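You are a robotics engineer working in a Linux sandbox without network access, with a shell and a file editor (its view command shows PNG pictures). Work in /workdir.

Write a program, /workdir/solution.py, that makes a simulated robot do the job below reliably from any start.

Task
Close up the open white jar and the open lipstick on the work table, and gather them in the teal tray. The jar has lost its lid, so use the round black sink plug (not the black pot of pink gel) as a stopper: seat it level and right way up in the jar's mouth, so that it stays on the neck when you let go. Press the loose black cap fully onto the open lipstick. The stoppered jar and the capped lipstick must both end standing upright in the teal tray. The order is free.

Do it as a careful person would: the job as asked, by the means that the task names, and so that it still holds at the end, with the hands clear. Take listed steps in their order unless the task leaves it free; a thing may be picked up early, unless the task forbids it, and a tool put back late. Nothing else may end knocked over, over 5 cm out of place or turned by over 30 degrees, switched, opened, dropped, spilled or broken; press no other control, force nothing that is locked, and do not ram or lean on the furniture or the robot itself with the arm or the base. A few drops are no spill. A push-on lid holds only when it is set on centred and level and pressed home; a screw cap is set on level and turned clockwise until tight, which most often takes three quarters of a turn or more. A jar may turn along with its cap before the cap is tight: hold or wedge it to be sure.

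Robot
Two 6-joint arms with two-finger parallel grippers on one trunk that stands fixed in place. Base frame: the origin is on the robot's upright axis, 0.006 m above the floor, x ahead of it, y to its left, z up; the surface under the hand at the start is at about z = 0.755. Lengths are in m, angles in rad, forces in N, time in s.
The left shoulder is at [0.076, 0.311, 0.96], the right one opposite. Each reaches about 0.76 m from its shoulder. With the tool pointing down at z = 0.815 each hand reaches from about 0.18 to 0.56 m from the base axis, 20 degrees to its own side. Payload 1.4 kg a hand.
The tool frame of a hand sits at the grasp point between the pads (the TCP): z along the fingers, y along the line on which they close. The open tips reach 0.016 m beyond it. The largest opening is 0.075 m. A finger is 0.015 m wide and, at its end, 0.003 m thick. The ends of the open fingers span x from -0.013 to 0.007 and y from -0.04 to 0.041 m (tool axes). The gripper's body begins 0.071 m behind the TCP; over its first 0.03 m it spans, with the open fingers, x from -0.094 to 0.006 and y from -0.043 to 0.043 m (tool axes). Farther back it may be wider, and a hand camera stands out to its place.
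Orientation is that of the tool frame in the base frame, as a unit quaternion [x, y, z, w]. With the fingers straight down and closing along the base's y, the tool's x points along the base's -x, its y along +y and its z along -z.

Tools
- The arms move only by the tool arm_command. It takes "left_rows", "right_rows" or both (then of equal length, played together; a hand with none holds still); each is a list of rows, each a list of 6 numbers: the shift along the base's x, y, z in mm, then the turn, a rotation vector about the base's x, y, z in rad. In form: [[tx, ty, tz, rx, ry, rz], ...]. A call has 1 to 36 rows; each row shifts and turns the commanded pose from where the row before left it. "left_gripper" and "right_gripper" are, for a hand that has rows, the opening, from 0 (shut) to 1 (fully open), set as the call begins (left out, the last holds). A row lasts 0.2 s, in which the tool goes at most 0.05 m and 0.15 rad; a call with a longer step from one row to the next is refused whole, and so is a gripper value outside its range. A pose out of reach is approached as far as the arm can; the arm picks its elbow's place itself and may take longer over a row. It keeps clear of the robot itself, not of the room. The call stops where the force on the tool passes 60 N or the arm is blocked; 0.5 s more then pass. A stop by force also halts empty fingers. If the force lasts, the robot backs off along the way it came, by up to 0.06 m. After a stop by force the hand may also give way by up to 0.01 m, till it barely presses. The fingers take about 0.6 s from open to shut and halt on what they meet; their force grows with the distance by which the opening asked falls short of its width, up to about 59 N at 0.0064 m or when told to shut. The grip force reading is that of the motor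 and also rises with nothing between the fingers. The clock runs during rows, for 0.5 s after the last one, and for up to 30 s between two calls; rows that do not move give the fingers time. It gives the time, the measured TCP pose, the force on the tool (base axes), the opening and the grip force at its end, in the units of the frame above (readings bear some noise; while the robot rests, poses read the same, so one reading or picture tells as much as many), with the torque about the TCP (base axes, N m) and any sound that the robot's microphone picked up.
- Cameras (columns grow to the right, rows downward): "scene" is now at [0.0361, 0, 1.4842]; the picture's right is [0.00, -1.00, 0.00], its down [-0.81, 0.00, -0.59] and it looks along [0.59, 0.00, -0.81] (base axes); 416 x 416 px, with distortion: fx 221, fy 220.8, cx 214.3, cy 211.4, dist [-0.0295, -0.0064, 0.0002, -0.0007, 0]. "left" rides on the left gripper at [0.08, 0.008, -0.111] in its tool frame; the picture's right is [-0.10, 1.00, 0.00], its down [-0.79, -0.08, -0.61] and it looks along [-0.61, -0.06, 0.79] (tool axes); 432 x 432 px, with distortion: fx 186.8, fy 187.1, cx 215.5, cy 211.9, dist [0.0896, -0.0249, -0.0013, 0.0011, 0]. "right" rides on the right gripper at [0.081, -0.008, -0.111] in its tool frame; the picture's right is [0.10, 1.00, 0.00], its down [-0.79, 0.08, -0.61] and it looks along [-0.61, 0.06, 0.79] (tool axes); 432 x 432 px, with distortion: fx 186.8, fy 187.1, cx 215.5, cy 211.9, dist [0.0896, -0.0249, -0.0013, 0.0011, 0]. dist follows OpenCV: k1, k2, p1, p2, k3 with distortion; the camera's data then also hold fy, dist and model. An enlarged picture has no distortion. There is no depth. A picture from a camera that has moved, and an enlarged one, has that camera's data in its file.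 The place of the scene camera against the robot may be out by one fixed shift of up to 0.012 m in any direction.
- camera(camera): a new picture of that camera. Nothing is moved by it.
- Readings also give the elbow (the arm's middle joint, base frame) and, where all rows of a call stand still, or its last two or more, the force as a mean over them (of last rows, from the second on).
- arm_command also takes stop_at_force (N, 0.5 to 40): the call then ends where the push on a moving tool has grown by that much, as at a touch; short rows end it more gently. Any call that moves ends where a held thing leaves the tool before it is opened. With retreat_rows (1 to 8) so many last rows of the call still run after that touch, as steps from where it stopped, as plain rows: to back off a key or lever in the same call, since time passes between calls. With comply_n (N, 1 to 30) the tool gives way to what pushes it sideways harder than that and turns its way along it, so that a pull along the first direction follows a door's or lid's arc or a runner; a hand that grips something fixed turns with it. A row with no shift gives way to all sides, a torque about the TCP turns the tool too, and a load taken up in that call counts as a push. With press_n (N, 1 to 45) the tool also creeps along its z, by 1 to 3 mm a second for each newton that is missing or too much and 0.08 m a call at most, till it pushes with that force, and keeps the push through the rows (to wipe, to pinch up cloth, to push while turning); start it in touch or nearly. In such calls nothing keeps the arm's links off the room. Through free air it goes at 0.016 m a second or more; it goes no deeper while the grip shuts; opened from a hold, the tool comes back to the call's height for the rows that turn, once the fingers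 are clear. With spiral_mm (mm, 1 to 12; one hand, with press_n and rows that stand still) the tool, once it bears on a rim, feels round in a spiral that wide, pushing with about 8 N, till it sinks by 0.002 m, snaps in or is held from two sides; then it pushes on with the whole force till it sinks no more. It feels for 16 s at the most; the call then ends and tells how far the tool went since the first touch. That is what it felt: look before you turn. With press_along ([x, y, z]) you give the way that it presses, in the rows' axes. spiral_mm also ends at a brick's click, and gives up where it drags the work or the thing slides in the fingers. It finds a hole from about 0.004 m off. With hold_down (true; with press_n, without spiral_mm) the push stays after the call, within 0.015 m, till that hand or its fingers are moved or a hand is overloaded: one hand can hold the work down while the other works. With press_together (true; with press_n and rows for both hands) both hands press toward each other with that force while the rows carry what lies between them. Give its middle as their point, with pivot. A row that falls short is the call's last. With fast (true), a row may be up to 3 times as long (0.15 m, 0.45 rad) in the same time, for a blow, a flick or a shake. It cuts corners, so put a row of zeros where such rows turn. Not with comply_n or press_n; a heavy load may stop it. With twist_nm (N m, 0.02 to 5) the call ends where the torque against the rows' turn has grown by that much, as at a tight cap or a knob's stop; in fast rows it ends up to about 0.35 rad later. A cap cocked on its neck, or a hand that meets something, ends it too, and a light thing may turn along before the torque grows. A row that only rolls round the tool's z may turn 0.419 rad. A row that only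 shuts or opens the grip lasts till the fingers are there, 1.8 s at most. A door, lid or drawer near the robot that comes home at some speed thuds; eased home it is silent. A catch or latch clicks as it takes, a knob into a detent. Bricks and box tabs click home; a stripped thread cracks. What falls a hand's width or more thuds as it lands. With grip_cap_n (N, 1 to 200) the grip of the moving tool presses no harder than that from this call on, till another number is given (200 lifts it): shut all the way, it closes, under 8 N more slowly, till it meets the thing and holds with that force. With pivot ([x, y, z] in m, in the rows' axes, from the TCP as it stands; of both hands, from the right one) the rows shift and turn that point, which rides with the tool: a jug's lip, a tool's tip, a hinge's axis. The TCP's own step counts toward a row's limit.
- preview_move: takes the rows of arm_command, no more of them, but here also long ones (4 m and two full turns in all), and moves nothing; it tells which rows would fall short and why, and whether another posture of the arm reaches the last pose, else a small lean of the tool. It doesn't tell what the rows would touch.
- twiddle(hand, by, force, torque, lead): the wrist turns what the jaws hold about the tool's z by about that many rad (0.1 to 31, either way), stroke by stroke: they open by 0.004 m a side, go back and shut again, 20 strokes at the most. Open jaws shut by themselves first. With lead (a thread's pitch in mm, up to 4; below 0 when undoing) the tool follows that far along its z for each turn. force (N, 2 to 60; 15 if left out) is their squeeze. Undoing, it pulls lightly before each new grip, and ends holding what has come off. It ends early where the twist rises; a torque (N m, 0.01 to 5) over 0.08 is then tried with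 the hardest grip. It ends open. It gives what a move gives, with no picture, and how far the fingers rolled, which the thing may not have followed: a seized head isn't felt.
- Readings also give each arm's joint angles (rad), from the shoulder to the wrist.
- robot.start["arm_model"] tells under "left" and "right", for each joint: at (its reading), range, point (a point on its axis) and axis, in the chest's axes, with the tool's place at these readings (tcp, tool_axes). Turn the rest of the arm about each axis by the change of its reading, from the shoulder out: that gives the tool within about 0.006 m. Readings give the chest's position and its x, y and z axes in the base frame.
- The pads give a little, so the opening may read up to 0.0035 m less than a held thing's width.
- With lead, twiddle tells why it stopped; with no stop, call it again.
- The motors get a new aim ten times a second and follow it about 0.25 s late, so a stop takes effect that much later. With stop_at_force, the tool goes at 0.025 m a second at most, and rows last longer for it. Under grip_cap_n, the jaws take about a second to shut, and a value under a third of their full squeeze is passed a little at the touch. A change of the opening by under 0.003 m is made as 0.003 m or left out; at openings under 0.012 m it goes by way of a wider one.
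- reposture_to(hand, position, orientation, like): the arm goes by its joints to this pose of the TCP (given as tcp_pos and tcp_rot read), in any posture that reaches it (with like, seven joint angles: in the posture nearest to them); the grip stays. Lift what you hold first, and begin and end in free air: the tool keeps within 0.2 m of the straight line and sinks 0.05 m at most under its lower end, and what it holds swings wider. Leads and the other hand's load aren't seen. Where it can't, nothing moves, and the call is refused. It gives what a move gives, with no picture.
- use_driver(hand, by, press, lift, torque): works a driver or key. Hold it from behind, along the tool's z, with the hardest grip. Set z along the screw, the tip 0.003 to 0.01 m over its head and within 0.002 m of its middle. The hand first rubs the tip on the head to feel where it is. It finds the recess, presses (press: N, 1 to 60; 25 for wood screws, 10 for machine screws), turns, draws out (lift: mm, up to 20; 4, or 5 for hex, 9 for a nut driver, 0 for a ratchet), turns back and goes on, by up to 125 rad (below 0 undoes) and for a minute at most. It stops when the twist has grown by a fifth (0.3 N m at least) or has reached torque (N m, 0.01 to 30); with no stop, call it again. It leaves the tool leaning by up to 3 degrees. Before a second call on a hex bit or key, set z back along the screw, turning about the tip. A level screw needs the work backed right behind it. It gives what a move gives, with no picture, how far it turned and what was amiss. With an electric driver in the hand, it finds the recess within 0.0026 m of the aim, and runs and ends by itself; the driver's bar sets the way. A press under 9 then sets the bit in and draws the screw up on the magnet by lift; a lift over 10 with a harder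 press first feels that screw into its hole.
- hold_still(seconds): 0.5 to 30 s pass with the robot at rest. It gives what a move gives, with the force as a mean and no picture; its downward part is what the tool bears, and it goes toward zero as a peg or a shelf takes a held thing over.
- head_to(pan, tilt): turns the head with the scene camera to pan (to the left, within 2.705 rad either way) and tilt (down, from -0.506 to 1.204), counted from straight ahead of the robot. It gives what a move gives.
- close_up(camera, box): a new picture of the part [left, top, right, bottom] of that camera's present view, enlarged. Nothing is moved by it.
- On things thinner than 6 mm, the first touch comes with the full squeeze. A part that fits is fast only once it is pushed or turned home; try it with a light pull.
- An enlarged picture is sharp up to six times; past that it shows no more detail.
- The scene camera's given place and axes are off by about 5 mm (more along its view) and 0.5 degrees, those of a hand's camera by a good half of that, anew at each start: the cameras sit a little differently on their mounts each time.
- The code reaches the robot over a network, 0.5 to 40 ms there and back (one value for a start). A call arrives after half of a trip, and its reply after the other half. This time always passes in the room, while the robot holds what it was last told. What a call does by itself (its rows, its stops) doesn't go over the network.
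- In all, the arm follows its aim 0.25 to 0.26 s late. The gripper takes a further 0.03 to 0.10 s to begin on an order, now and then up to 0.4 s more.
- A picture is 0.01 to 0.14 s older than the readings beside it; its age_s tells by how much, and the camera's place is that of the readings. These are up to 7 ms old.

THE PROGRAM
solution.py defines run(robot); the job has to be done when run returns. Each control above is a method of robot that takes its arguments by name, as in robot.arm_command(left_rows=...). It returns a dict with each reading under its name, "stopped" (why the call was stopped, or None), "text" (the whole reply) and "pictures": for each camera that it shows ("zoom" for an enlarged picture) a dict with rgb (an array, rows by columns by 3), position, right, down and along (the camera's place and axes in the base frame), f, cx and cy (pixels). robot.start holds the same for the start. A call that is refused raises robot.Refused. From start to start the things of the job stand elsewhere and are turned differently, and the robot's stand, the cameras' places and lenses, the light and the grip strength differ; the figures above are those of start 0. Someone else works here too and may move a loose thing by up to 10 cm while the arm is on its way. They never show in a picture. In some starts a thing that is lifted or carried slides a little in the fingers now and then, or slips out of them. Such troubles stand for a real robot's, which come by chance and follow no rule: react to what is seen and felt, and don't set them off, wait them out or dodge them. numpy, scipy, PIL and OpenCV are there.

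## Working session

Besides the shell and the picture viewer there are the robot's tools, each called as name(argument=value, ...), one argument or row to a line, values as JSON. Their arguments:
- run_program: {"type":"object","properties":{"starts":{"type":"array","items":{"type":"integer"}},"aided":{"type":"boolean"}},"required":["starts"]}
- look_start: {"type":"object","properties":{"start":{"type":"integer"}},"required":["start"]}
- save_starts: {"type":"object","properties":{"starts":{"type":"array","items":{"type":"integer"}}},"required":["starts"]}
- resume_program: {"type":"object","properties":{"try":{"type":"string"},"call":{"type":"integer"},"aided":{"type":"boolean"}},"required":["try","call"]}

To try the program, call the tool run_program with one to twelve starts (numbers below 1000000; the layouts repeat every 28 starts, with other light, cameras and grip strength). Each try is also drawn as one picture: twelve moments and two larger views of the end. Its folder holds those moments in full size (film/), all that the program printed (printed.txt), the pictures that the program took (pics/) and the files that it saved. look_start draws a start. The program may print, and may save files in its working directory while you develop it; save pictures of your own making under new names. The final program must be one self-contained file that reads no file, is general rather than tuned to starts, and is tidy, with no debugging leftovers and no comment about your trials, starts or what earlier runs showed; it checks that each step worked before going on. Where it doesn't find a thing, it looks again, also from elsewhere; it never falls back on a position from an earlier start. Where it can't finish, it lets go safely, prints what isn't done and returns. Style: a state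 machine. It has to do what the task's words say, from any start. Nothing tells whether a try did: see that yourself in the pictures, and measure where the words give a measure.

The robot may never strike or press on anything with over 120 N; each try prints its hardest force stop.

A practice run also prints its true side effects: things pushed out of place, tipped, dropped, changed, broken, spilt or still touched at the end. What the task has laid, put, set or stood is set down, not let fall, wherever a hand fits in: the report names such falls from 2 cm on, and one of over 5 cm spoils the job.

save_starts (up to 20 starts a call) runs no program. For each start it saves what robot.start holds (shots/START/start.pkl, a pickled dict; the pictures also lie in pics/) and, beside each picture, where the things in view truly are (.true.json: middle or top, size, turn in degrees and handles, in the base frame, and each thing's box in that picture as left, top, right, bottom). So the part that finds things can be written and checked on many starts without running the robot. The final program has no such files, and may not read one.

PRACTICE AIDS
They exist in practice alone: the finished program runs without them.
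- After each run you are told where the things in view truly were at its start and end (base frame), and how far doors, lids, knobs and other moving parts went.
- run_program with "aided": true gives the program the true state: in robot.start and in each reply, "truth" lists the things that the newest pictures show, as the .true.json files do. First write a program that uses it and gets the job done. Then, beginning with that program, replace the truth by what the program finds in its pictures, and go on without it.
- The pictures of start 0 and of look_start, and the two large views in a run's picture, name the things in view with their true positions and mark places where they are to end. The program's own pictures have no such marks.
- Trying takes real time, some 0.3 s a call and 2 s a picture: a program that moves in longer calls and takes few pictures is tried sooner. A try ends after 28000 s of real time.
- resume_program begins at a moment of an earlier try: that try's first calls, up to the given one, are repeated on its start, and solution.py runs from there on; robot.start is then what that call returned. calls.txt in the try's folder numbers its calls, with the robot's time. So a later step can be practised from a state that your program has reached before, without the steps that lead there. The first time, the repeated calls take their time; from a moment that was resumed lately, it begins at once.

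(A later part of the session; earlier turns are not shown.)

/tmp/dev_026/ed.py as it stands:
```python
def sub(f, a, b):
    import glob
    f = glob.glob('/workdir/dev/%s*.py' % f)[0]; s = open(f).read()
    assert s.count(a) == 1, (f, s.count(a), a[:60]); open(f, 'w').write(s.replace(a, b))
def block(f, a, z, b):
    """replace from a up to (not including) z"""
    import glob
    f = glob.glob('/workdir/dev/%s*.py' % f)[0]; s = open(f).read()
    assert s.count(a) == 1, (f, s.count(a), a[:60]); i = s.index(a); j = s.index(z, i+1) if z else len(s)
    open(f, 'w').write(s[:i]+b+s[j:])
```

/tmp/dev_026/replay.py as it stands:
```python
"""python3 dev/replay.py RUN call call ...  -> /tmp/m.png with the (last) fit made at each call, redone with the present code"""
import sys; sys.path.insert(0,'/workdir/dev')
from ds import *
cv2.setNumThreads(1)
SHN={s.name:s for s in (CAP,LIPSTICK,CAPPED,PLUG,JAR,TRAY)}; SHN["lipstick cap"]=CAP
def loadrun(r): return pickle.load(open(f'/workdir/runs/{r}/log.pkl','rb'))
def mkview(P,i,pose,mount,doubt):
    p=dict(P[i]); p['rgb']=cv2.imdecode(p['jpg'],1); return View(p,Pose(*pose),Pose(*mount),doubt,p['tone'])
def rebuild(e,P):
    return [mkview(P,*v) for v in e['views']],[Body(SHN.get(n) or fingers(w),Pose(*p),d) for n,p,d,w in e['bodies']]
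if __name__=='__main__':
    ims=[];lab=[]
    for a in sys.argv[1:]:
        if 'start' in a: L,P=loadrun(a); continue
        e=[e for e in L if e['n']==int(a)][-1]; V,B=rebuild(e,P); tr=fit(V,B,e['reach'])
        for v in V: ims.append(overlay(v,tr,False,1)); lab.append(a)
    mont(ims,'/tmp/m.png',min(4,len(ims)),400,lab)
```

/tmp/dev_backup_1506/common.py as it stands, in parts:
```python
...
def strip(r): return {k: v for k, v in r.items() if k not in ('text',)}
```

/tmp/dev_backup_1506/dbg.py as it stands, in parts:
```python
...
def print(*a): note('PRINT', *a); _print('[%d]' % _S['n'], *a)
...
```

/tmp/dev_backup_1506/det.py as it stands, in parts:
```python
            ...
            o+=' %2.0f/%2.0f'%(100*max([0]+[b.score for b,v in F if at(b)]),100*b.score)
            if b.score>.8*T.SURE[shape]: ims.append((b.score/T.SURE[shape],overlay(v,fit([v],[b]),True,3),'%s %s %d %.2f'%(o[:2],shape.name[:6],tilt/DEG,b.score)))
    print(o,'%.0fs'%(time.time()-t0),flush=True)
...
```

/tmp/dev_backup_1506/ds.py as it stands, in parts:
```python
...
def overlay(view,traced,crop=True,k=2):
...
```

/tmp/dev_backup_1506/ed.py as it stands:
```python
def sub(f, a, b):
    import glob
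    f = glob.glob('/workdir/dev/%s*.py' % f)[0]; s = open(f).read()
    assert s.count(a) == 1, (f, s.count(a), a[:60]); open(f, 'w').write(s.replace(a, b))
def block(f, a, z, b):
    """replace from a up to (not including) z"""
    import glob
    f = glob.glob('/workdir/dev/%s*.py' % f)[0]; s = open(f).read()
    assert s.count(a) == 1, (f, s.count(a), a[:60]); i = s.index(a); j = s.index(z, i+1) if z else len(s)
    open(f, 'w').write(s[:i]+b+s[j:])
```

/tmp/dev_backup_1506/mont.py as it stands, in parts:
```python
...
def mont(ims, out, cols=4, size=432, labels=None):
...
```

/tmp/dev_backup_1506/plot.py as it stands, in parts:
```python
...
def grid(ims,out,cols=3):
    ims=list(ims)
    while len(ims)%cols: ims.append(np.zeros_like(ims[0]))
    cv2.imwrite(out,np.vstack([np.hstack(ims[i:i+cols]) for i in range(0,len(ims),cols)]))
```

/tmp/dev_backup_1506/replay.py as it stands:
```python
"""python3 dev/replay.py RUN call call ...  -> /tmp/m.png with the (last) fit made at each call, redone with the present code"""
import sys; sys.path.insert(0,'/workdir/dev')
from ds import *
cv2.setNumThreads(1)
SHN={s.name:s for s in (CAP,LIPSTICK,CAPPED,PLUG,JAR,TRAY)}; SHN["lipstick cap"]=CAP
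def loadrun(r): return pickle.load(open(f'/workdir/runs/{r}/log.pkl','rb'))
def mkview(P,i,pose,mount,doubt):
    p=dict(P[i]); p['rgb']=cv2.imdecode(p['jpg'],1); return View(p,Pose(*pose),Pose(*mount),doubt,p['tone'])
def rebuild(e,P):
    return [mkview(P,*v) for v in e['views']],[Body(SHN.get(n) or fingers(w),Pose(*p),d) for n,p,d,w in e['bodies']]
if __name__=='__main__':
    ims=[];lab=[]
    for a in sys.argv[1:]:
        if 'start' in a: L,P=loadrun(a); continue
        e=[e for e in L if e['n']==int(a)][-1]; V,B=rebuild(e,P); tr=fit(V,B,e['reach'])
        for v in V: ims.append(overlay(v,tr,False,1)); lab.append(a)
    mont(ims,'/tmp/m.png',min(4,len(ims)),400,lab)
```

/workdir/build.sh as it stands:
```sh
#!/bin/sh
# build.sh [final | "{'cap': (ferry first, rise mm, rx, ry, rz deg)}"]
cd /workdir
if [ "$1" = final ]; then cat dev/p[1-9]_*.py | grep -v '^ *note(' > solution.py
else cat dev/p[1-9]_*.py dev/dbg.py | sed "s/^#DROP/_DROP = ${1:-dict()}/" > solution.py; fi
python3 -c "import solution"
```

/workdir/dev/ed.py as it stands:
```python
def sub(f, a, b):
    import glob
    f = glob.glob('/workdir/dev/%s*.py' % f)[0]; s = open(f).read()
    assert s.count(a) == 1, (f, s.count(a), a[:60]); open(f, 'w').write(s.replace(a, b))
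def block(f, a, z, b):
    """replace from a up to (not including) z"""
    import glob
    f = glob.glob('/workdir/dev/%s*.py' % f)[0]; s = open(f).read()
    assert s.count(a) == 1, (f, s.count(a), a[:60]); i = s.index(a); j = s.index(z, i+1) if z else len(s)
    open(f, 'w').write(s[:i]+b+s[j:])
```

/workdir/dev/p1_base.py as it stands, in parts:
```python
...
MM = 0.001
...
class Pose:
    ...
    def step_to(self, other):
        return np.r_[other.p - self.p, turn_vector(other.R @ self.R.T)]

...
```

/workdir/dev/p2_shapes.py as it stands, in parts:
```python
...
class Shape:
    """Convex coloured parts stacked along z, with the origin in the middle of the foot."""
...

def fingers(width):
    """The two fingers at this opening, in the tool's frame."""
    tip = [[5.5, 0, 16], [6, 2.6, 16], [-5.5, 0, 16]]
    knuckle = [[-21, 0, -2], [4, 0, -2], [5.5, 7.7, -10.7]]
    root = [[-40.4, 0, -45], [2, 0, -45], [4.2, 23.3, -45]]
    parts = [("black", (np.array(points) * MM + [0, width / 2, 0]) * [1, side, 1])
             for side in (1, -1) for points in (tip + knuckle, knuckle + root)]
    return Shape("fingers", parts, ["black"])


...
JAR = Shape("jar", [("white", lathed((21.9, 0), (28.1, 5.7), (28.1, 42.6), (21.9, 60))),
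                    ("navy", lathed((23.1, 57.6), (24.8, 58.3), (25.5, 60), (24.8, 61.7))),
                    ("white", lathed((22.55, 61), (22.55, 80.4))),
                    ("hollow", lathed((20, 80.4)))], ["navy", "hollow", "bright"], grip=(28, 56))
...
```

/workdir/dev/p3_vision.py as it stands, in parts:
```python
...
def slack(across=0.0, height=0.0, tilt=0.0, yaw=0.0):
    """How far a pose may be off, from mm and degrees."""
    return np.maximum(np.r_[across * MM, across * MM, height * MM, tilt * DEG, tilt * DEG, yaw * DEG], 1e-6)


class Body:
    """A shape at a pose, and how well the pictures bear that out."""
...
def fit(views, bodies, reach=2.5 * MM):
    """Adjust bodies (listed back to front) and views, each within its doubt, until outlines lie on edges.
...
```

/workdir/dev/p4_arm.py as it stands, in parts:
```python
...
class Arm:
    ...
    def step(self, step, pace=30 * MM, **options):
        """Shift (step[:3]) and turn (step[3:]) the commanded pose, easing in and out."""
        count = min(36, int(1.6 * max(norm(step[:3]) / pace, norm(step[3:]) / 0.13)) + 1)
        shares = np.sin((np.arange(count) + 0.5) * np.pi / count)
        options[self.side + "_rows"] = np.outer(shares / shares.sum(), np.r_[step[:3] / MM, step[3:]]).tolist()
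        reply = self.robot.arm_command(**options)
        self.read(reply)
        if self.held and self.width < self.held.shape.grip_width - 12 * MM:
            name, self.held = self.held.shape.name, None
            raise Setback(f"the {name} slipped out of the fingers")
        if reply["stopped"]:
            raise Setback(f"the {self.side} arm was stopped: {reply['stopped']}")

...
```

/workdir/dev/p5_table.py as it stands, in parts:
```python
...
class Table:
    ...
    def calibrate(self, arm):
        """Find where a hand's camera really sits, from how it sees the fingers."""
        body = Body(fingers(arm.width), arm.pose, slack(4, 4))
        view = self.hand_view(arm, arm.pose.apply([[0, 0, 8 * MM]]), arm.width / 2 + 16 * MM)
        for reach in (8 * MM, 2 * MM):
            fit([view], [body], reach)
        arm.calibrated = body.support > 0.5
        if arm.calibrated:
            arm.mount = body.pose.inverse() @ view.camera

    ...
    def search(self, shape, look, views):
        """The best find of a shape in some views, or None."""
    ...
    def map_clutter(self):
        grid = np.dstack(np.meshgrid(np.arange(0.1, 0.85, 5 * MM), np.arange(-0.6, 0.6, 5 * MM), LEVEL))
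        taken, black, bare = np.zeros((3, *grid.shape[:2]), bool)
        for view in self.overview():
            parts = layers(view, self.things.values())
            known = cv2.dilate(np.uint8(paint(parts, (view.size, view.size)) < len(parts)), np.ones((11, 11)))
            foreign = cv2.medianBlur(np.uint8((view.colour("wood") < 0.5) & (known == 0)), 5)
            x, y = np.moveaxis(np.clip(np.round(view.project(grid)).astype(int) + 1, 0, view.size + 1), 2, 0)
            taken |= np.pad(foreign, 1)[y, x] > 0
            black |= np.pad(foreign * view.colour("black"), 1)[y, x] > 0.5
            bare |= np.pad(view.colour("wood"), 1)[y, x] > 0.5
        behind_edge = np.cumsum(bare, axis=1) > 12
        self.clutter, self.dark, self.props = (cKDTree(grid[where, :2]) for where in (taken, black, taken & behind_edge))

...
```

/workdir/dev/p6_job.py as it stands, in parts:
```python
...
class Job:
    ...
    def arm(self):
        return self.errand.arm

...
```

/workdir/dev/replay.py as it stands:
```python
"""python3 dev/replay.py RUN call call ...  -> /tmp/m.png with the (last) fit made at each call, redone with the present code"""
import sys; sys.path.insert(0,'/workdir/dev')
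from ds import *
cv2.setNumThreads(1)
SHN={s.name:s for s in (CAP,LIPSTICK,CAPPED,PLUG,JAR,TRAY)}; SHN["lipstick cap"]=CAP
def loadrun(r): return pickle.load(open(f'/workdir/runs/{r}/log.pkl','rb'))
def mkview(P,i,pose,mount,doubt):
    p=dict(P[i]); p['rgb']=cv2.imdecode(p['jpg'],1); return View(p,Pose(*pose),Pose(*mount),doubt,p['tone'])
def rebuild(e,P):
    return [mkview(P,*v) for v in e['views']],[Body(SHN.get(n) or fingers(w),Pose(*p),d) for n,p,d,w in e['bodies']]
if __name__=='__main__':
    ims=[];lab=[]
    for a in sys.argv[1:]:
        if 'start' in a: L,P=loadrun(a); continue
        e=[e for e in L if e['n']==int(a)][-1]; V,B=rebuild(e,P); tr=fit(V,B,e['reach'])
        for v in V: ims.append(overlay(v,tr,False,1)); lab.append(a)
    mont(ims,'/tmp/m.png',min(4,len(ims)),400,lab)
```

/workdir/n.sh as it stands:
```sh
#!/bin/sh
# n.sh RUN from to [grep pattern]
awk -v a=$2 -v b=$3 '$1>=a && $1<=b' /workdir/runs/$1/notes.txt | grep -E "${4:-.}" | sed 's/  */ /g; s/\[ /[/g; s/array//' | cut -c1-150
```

View /tmp/m.png

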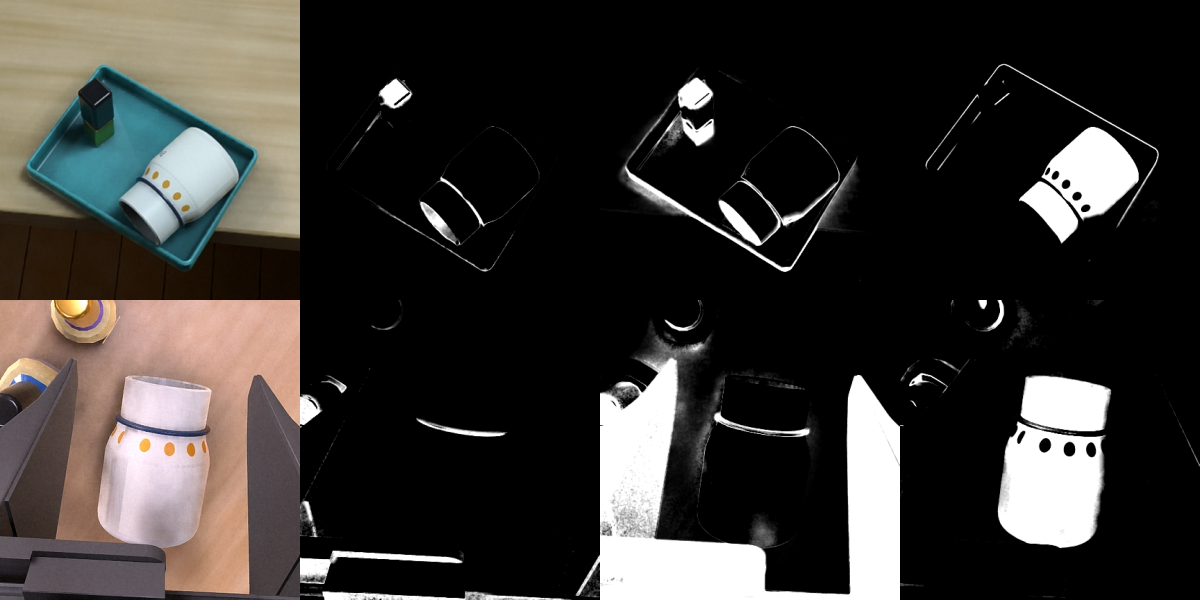

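```bash
cd /workdir && python3 - <<'EOF'
import sys; sys.path.insert(0,'dev')
from ed import *
sub('p5','''        behind_edge = np.cumsum(bare, axis=1) > 12
        self.clutter, self.dark, self.props = (cKDTree(grid[where, :2]) for where in (taken, black, taken & behind_edge))''',
'''        on_table = taken & (np.cumsum(bare, axis=1) > 12)
        self.clutter, self.dark, self.props = (cKDTree(grid[where, :2]) for where in (taken, black, on_table))''')
EOF
./build.sh; sed "s/^KEY=.*/KEY={JAR:'jar'}/; s/\.8\*T.SURE/.6*T.SURE/" dev/det.py > /tmp/detj.py; export OMP_NUM_THREADS=1; (python3 /tmp/detj.py a 021 026 2>&1 | tr '\n' ';' & python3 /tmp/detj.py b 037 041 2>&1 | tr '\n' ';'; wait) | sed 's/ | jar//g; s/ [0-9]*s;/;/g'
```

```text
32 55/ 6  9/ 9;35 50/ 5  6/ 4;53 52/ 6  7/ 6;57 65/ 7  9/ 7;58 49/ 5  5/ 5;59 59/ 6  7/ 4;61 56/ 4  5/ 9;64 60/ 6  4/ 6;75 45/ 5  0/ 6;83 70/ 6  8/ 7;1010 69/ 7  1/ 4;1011 58/ 5  6/ 3;1013 51/ 5  6/ 4;1015 54/ 5  7/ 4;1017 51/ 6  5/ 7;1018 53/ 6  7/ 7;1020 59/ 4  8/ 5;1027 58/ 5  3/ 4;10 70/ 6  7/ 9;11 53/ 5  7/ 3;13 52/ 5  6/ 3;14 56/ 6  5/ 8;15 54/ 6  4/ 5;16 59/ 5  8/ 5;17 47/ 5  5/ 5;18 65/ 6  4/ 5;19 54/ 6  1/ 5; 9 50/ 5  7/ 5; 0 59/ 5  6/ 5;20 65/ 5  3/ 7;21 49/ 5  5/ 3;22 56/ 5  4/ 5;23 59/ 7  8/ 8;24 63/ 5  8/ 6;25 57/ 6  3/ 5;26 59/ 6  7/ 5; 6 63/ 4  8/ 7; 7 56/ 5  7/ 4;
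```

run_program(
  starts=[1009,1015,1017,1020],
  aided=true,
)

```text
start 1009: the program ran to its end; ended at 204 s after 281 calls; force stops 0; side effects: none; picture: runs/042_start1009/film.png
truly, at the start (base frame, m): lipstick middle [0.478, 0.034, 0.788], turned 129.0 degrees; nail remover jar middle [0.481, -0.127, 0.795], turned 6.0 degrees; teal sorting tray top [0.324, -0.007, 0.758], turned -132.0 degrees; plug middle [0.304, -0.162, 0.768], turned -119.0 degrees; sorting tray middle [0.324, -0.007, 0.765], turned -132.0 degrees; settled polish bottle middle [0.539, -0.17, 0.792], turned -97.0 degrees; settled polish bottle middle [0.534, -0.219, 0.792], turned -97.0 degrees; settled polish bottle middle [0.545, -0.12, 0.792], turned -97.0 degrees; filled resin mould middle [0.566, -0.032, 0.762], turned 91.0 degrees; badge blank middle [0.528, -0.355, 0.759], turned -97.0 degrees; lipstick cap middle [0.427, 0.156, 0.777], turned 83.0 degrees; remover tin lid middle [0.634, -0.211, 0.779], turned to -0.0 degrees (shut 0.0, open 105.0); polish remover tin middle [0.635, -0.211, 0.765], turned -97.0 degrees; electric nail file switch middle [0.649, -0.062, 0.783], slid to 0.0 (shut 0.0, open 0.012); used tip bar middle [0.56, 0.09, 0.764], turned 89.0 degrees; painted tip bar middle [0.587, 0.318, 0.764], turned 77.0 degrees
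truly, at the end (base frame, m): lipstick middle [0.293, -0.036, 0.792], turned 112.0 degrees; nail remover jar middle [0.342, 0.014, 0.799], turned 68.0 degrees; teal sorting tray top [0.324, -0.006, 0.758], turned -132.0 degrees; plug middle [0.34, 0.013, 0.852], turned -99.0 degrees; silver ring middle [0.508, -0.529, 0.759], turned 83.0 degrees; badge blank middle [0.519, -0.429, 0.759], turned -97.0 degrees; silver bangle middle [0.499, -0.603, 0.761], turned 83.0 degrees; badge blank middle [0.528, -0.355, 0.759], turned -97.0 degrees; steel cuff middle [0.49, -0.678, 0.765], turned 83.0 degrees; badge blank middle [0.537, -0.28, 0.759], turned -97.0 degrees; settled polish bottle middle [0.534, -0.219, 0.792], turned -97.0 degrees
truly, parts that move: remover tin lid turns from 0 (shut) to 105 (open) degrees: -0 at the start, -0 to -0 on the way, -0 at the end; electric nail file switch slides from 0 (shut) to 12 (open) mm: 0 at the start, 0 to 0 on the way, 0 at the end
[281] done
cpu 20 {'lip': (293, -36, 792, 112, 0), 'jar': (342, 14, 799, 68, 0), 'plug': (340, 13, 852, -99, 0), 'tray': (324, -6, 765, -132, 0), 'cap': (293, -36, 811, 32, 0)}

start 1015: the program ran to its end; ended at 215 s after 288 calls; force stops 0; side effects: none; picture: runs/042_start1015/film.png
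truly, at the start (base frame, m): lipstick middle [0.39, 0.167, 0.79], turned 145.0 degrees; nail remover jar middle [0.526, -0.107, 0.797], turned -90.0 degrees; teal sorting tray top [0.39, 0.007, 0.76], turned 96.0 degrees; plug middle [0.411, -0.204, 0.77], turned 16.0 degrees; sorting tray middle [0.39, 0.007, 0.767], turned 96.0 degrees; settled polish bottle middle [0.602, -0.123, 0.794], turned -86.0 degrees; settled polish bottle middle [0.598, -0.073, 0.794], turned -86.0 degrees; settled polish bottle middle [0.606, -0.173, 0.794], turned -86.0 degrees; painted tip bar middle [0.556, 0.365, 0.766], turned 88.0 degrees; lipstick cap middle [0.43, 0.175, 0.779], turned 94.0 degrees; filled resin mould middle [0.602, 0.017, 0.764], turned 102.0 degrees; badge blank middle [0.62, -0.232, 0.761], turned -86.0 degrees; painted tip bar middle [0.601, 0.368, 0.766], turned 91.0 degrees; bare tip bar middle [0.564, 0.25, 0.766], turned 94.0 degrees; badge blank middle [0.625, -0.307, 0.761], turned -86.0 degrees; used tip bar middle [0.573, 0.135, 0.766], turned 100.0 degrees
truly, at the end (base frame, m): lipstick middle [0.39, 0.047, 0.794], turned 141.0 degrees; nail remover jar middle [0.394, -0.017, 0.801], turned -70.0 degrees; teal sorting tray top [0.39, 0.007, 0.76], turned 96.0 degrees; plug middle [0.394, -0.016, 0.854], turned 37.0 degrees; painted tip bar middle [0.556, 0.365, 0.766], turned 88.0 degrees
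truly, parts that move: remover tin lid turns from 0 (shut) to 105 (open) degrees: -0 at the start, -0 to -0 on the way, -0 at the end; electric nail file switch slides from 0 (shut) to 12 (open) mm: 0 at the start, 0 to 0 on the way, 0 at the end
[288] done
cpu 20 {'lip': (390, 47, 794, 141, 0), 'jar': (394, -17, 801, -70, 0), 'plug': (394, -16, 854, 37, 0), 'tray': (390, 7, 767, 96, 0), 'cap': (390, 47, 813, 51, 0)}

start 1017: the program ran to its end; ended at 252 s after 418 calls; force stops 0; side effects: none; picture: runs/042_start1017/film.png
truly, at the start (base frame, m): lipstick middle [0.515, 0.175, 0.797], turned -178.0 degrees; nail remover jar middle [0.528, 0.018, 0.804], turned -158.0 degrees; teal sorting tray top [0.411, 0.026, 0.767], turned 89.0 degrees; plug middle [0.487, -0.151, 0.777], turned 147.0 degrees; sorting tray middle [0.411, 0.026, 0.774], turned 89.0 degrees; lipstick cap middle [0.455, 0.184, 0.786], turned 93.0 degrees; settled polish bottle middle [0.619, -0.067, 0.801], turned -87.0 degrees; settled polish bottle middle [0.622, -0.117, 0.801], turned -87.0 degrees; painted tip bar middle [0.585, 0.372, 0.773], turned 87.0 degrees; settled polish bottle middle [0.625, -0.167, 0.801], turned -87.0 degrees; filled resin mould middle [0.624, 0.023, 0.771], turned 101.0 degrees; used tip bar middle [0.597, 0.142, 0.773], turned 99.0 degrees
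truly, at the end (base frame, m): lipstick middle [0.419, 0.068, 0.801], turned 149.0 degrees; nail remover jar middle [0.417, 0.005, 0.808], turned -144.0 degrees; teal sorting tray top [0.411, 0.026, 0.767], turned 89.0 degrees; plug middle [0.416, 0.005, 0.861], turned 178.0 degrees; painted tip bar middle [0.585, 0.372, 0.773], turned 87.0 degrees
truly, parts that move: electric nail file switch slides from 0 (shut) to 12 (open) mm: 0 at the start, 0 to 0 on the way, 0 at the end; remover tin lid turns from 0 (shut) to 105 (open) degrees: -0 at the start, -0 to -0 on the way, -0 at the end
[418] done
cpu 26 {'lip': (419, 68, 801, 149, 0), 'jar': (417, 5, 808, -144, 0), 'plug': (416, 5, 861, 178, 0), 'tray': (411, 26, 774, 89, 0), 'cap': (419, 68, 820, 58, 0)}

start 1020: the program ran to its end; ended at 353 s after 569 calls; force stops 0; side effects: none; picture: runs/042_start1020/film.png
truly, at the start (base frame, m): lipstick middle [0.537, 0.161, 0.792], turned -21.0 degrees; nail remover jar middle [0.498, -0.077, 0.799], turned 65.0 degrees; teal sorting tray top [0.321, -0.028, 0.762], turned -126.0 degrees; plug middle [0.419, -0.144, 0.772], turned 103.0 degrees; sorting tray middle [0.321, -0.028, 0.769], turned -126.0 degrees; settled polish bottle middle [0.469, -0.25, 0.796], turned -130.0 degrees; settled polish bottle middle [0.501, -0.212, 0.796], turned -130.0 degrees; settled polish bottle middle [0.533, -0.174, 0.796], turned -130.0 degrees; badge blank middle [0.437, -0.302, 0.763], turned -130.0 degrees; badge blank middle [0.389, -0.36, 0.763], turned -130.0 degrees; remover tin lid middle [0.557, -0.299, 0.783], turned to -0.0 degrees (shut 0.0, open 105.0); badge blank middle [0.34, -0.417, 0.763], turned -130.0 degrees; filled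 resin mould middle [0.599, -0.112, 0.766], turned 58.0 degrees; electric nail file switch middle [0.652, -0.183, 0.787], slid to 0.0 (shut 0.0, open 0.012); silver ring middle [0.276, -0.493, 0.763], turned 50.0 degrees; electric nail file middle [0.69, -0.135, 0.771], turned 52.0 degrees
truly, at the end (base frame, m): lipstick middle [0.3, -0.066, 0.796], turned -27.0 degrees; nail remover jar middle [0.339, -0.012, 0.803], turned 40.0 degrees; teal sorting tray top [0.321, -0.028, 0.762], turned -126.0 degrees; plug middle [0.339, -0.014, 0.856], turned 143.0 degrees; silver ring middle [0.276, -0.493, 0.763], turned 50.0 degrees; silver bangle middle [0.227, -0.55, 0.765], turned 50.0 degrees; badge blank middle [0.34, -0.417, 0.763], turned -130.0 degrees; steel cuff middle [0.179, -0.607, 0.769], turned 50.0 degrees; water beaker middle [0.417, -0.574, 0.809], turned -130.0 degrees; badge blank middle [0.389, -0.36, 0.763], turned -130.0 degrees; cleaning sponge middle [0.297, -0.63, 0.773]; ultrasonic cleaner start button middle [0.486, -0.488, 0.8], slid to -0.0 (shut 0.0, open 0.002); badge blank middle [0.437, -0.302, 0.763], turned -130.0 degrees; settled polish bottle middle [0.469, -0.25, 0.796], turned -130.0 degrees; mobile phone middle [0.144, -0.71, 0.763], turned -130.0 degrees; ultrasonic cleaner lid middle [0.582, -0.531, 0.849], turned to -0.0 degrees (shut 0.0, open 100.0)
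truly, parts that move: remover tin lid turns from 0 (shut) to 105 (open) degrees: -0 at the start, -0 to -0 on the way, -0 at the end; electric nail file switch slides from 0 (shut) to 12 (open) mm: 0 at the start, 0 to 0 on the way, 0 at the end; ultrasonic cleaner start button slides from 0 (shut) to 2 (open) mm: -0 at the start, -0 to -0 on the way, -0 at the end; ultrasonic cleaner lid turns from 0 (shut) to 100 (open) degrees: -0 at the start, -0 to -0 on the way, -0 at the end
[443] approach: the jar has been moved
[569] done
cpu 33 {'lip': (300, -66, 796, -27, 0), 'jar': (339, -12, 803, 40, 0), 'plug': (339, -14, 856, 143, 0), 'tray': (321, -28, 769, -126, 0), 'cap': (300, -66, 815, 40, 0)}
```

```bash
cd /workdir && python3 dev/sum.py 042; cat > dev/jarq.py <<'EOF'
"""quality of the sights during the jar errand"""
import sys,glob,re
for d in sum([sorted(glob.glob('/workdir/runs/%s_start*'%a)) for a in sys.argv[1:]],[]):
    on=False;o=[]
    for l in open(d+'/notes.txt'):
        w=l.split()
        if len(w)<2: continue
        if w[1]=='ERRAND': on=w[2]=='jar'; o+=[w[0]+l[l.index('['):].strip().replace(' ','')]*on
        if not on: continue
        m=re.search(r'(\w)\w+ m([\d.]+) s([\d.]+)',l)
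        if w[1] in('sight','load','sight_load') and m: o.append('%s%.0f/%.0f'%(m[1].upper() if 'load' in w[1] else m[1],100*float(m[2]),100*float(m[3])))
        if 'take over' in l or 'set_down over' in l: o.append('@'+w[0])
    print(d.split('start')[-1],' '.join(o))
EOF
python3 dev/jarq.py 042; python3 dev/land.py 042 | tail -1
```

```text
1009 L(67,49) thr@117 hops0 F6 L(51,93) R(46,21) R(43,57) hops0 tilt5 | 170:conf capped 0.54/0.79; 228:conf capped 0.56/0.77
1015 L(18,70) thr@107 hops0 F27 L(67,99) R(36,20) R(61,35) hops0 tilt5 | 206:load jar 0.70/0.66; 203:load jar 0.72/0.66
1017 L(36,74) thr@240 hops2 F6 L(75,64) R(33,34) 327:jar d4/2° R(61,42) hops0 tilt3 | 327:load jar 0.68/0.58; 330:load jar 0.71/0.58
1020 L(28,83) thr@373 hops4 F18 L(69,76) R(59,16) L(16,20) R(55,56) hops0 tilt4 | 450:conf jar 0.00/0.08; 505:load jar 0.50/0.57
1009 173[(15,22,46),(77,22,21)] j75/96 j74/97 j82/95 j74/75 j74/70 @192 J76/71 J83/76 t76/94 t65/94 t64/97 t70/96 t71/98 J76/73 @222
1015 174[(15,29,36),(36,29,20)] j76/97 j61/94 j70/84 j69/71 j69/74 j70/72 @198 J72/66 J70/66 t82/89 t80/88 t76/88 t71/89 J70/71 @224
1017 298[(30,29,33),(44,29,34)] j74/97 j71/93 j85/90 j71/73 j67/71 @316 J68/58 J71/58 t88/50 t89/53 t86/53 t85/56 t88/71 J71/67 @350
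1020 438[(30,15,59),(9,15,16)] j70/99 456[(-45,43,16),(-66,43,20)] j88/93 j83/82 j75/68 j53/67 @473 J61/62 J57/60 t89/87 t89/83 t88/86 t86/86 J50/57 @505
steps/hops 1009:17/0 d1 t2 | 1015:15/0 d1 t1 | 1017:55/2 d0 t1 | 1020:90/4 d0 t1
```

```bash
cd /workdir && ./n.sh 042_start1017 310 345 'sight|load' | cut -c1-120; python3 dev/replay.py 042_start1017 314 327 331 042_start1020 505 042_start1015 203 042_start1009 222 2>&1 | tail -1
```

```text
310 sight right jar m0.85 s0.90 err [-1.4 9.2 -5.7 -2.9 -1.4 -0. ] d [-0.1 1. 1.2 -0. -0.3 -0. ]
312 sight right jar m0.71 s0.73 err [-1.1 8.9 -5.1 -3.1 -0.7 0. ] d [0.3 -0.3 0.6 -0.2 0.7 0. ]
314 sight right jar m0.67 s0.71 err [-1.7 8.9 -5.3 -3.2 -0.7 0. ] d [-0.6 0. -0.2 -0.1 0.1 0. ]
327 load jar m0.68 s0.58 w 54.00 d [2.1 -1.6 -2.3 1.2 -0.6 -0.7] tilt 1.53
330 load jar m0.71 s0.58 w 54.00 d [0.2 0. -0.2 0. 0. -0. ] tilt 0.54
331 sight right tray m0.88 s0.50 err [-4.7 7.8 -4.9 -3.1 -2.8 -0.2] d [-3. -1.1 0.5 0.1 -2.1 -0.2]
334 sight right tray m0.89 s0.53 err [-4.9 9.3 -4.1 -3.2 -2.8 -0.4] d [-0.2 1.5 0.8 -0.1 -0. -0.2]
336 sight right tray m0.86 s0.53 err [-5.5 9.7 -3.9 -3.1 -2.7 -0.2] d [-0.5 0.4 0.2 0.1 0.1 0.2]
338 sight right tray m0.85 s0.56 err [-5.4 9.6 -4.1 -2.9 -2.6 -0.1] d [0.1 -0.1 -0.3 0.2 0.1 0.1]
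340 sight right tray m0.88 s0.71 err [-6.5 8.1 -3.7 -2.6 -2.6 1.3] d [-1.1 -1.6 0.4 0.3 0. 1.5]
```

View /tmp/m.png

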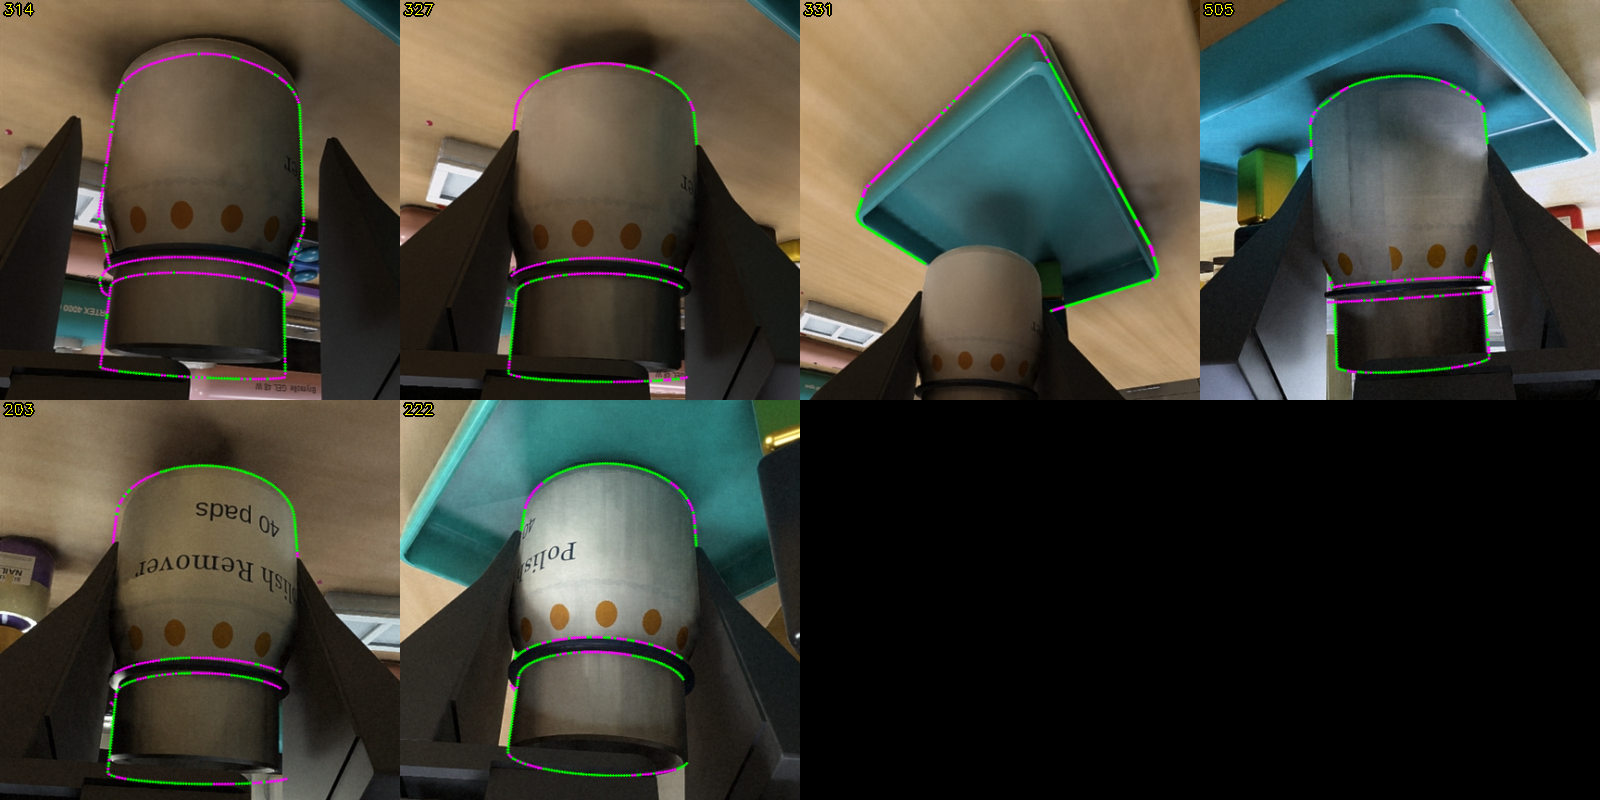

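```bash
cd /workdir && cat > /tmp/e.py <<'EOF'
import sys; sys.path.insert(0,'dev')
from ed import *
sub('p2','''def fingers(width):
    """The two fingers at this opening, in the tool's frame."""''','''def fingers(width, rack=True):
    """The two fingers at this opening and, roughly, the rack that they ride on, in the tool's frame."""''')
sub('p2','''    return Shape("fingers"''','''    if rack:
        parts.append(("black", np.array(list(itertools.product((-40, 15), (-45, 45), (-75, -61)))) * MM))
    return Shape("fingers"''')
sub('p5','Body(fingers(arm.width), arm.pose, slack(4, 4))','Body(fingers(arm.width, rack=False), arm.pose, slack(4, 4))')
sub('p4','self.width < self.held.shape.grip_width - 12 * MM','self.width < 0.4 * self.held.shape.grip_width')
EOF
python3 /tmp/e.py; python3 - <<'EOF'
import glob,re,numpy as np
A=[]
for d in sum([glob.glob('/workdir/runs/%s_start*/notes.txt'%a) for a in ('021','026','037','041','042')],[]):
    for l in open(d):
        m=re.search(r'sight (\w+) tray m([\d.]+) s([\d.]+)',l)
        if m: A.append((float(m[2]),float(m[3])))
A=np.array(A); print(len(A),np.percentile(A,[0,1,5,50],axis=0).T,np.percentile(A.prod(1),[0,1,5,50]))
EOF
cat > /tmp/t.py <<'EOF'
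import sys; sys.path.insert(0,'/workdir/dev')
from replay import *
ims=[];lab=[]
for r,ns in (('042_start1017',(314,327,330)),('042_start1020',(471,505)),('042_start1015',(203,)),('042_start1009',(190,222))):
    L,P=loadrun(r)
    for n in ns:
        e=[e for e in L if e['n']==n][0]; V,B=rebuild(e,P); j=[b for b in B if b.shape is JAR][0]; p0=j.pose
        fit(V,B,4*MM); tr=fit(V,B); ims.append(overlay(V[0],tr,False,1)); lab.append('%d m%.2f s%.2f'%(n,j.match,j.support)); print(n,p0.step_to(j.pose)*np.repeat([1000,57],3))
mont(ims,'/tmp/m.png',4,340,lab)
EOF
python3 /tmp/t.py
```

```text
1055 [[0.34 0.49 0.65 0.89]
 [0.5  0.64 0.69 0.9 ]] [0.3094  0.41565 0.53588 0.7654 ]
314 [ 0.5   0.02 -0.1  -0.09  0.33 -0.  ]
327 [-2.03 -0.82 -0.92 -0.68  1.94 -0.08]
330 [-0.24 -0.81 -1.64 -0.68  3.77 -0.1 ]
471 [ 0.02  1.37 -0.15  0.41 -0.19 -0.  ]
505 [-1.06 -0.08 -0.02 -0.16  1.79 -0.02]
203 [-2.17 -0.46 -0.54 -0.06  2.96 -0.2 ]
190 [-0.12 -0.38 -0.53 -0.14  0.66 -0.  ]
222 [ 0.25  0.03 -0.93  0.12  0.93  0.05]
```

View /tmp/m.png

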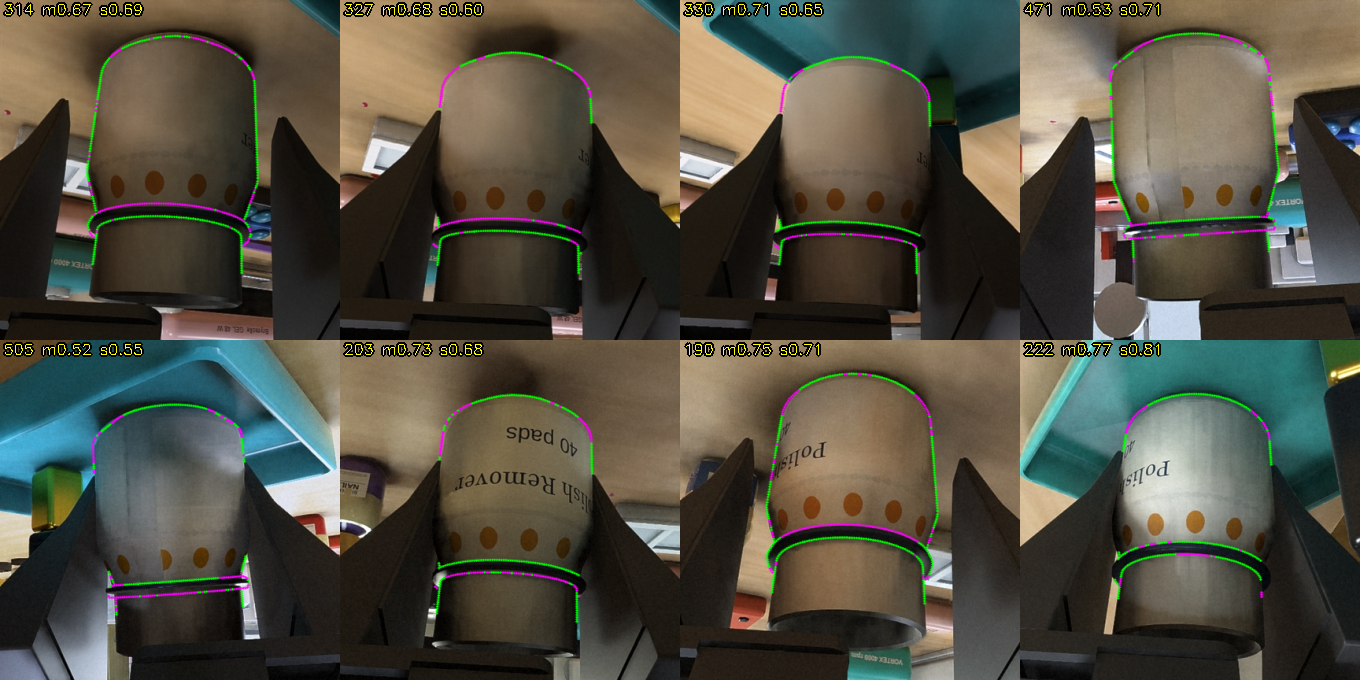

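```bash
cd /workdir && ls && ls dev && wc -l dev/p*.py && cat build.sh
```

```text
build.sh
dev
n.sh
pics
runs
shots
solution.py
start0
v
alts.py
bg.py
capq.py
common.py
dbg.py
det.py
dims.py
dims2.py
dims3.py
ds.py
e1.py
e2.py
e3.py
e4.py
e5.py
e6.py
e7.py
ed.py
ends.py
errs.py
feas.py
final_v1.txt
gaps.py
jarq.py
land.py
mins.py
mont.py
old_arm.py
p1_base.py
p2_shapes.py
p3_vision.py
p4_arm.py
p5_table.py
p6_job.py
pairds.py
pairev.py
plot.py
raw.py
replay.py
rs.py
sum.py
trayds.py
trayev.py
x0.py
x1.py
x2.py
x3.py
x4.py
x5.py
   99 dev/p1_base.py
   89 dev/p2_shapes.py
  348 dev/p3_vision.py
  186 dev/p4_arm.py
  322 dev/p5_table.py
  458 dev/p6_job.py
   13 dev/pairds.py
   24 dev/pairev.py
   22 dev/plot.py
 1561 total
#!/bin/sh
# build.sh [final | "{'cap': (ferry first, rise mm, rx, ry, rz deg)}"]
cd /workdir
if [ "$1" = final ]; then cat dev/p[1-9]_*.py | grep -v '^ *note(' > solution.py
else cat dev/p[1-9]_*.py dev/dbg.py | sed "s/^#DROP/_DROP = ${1:-dict()}/" > solution.py; fi
python3 -c "import solution"
```

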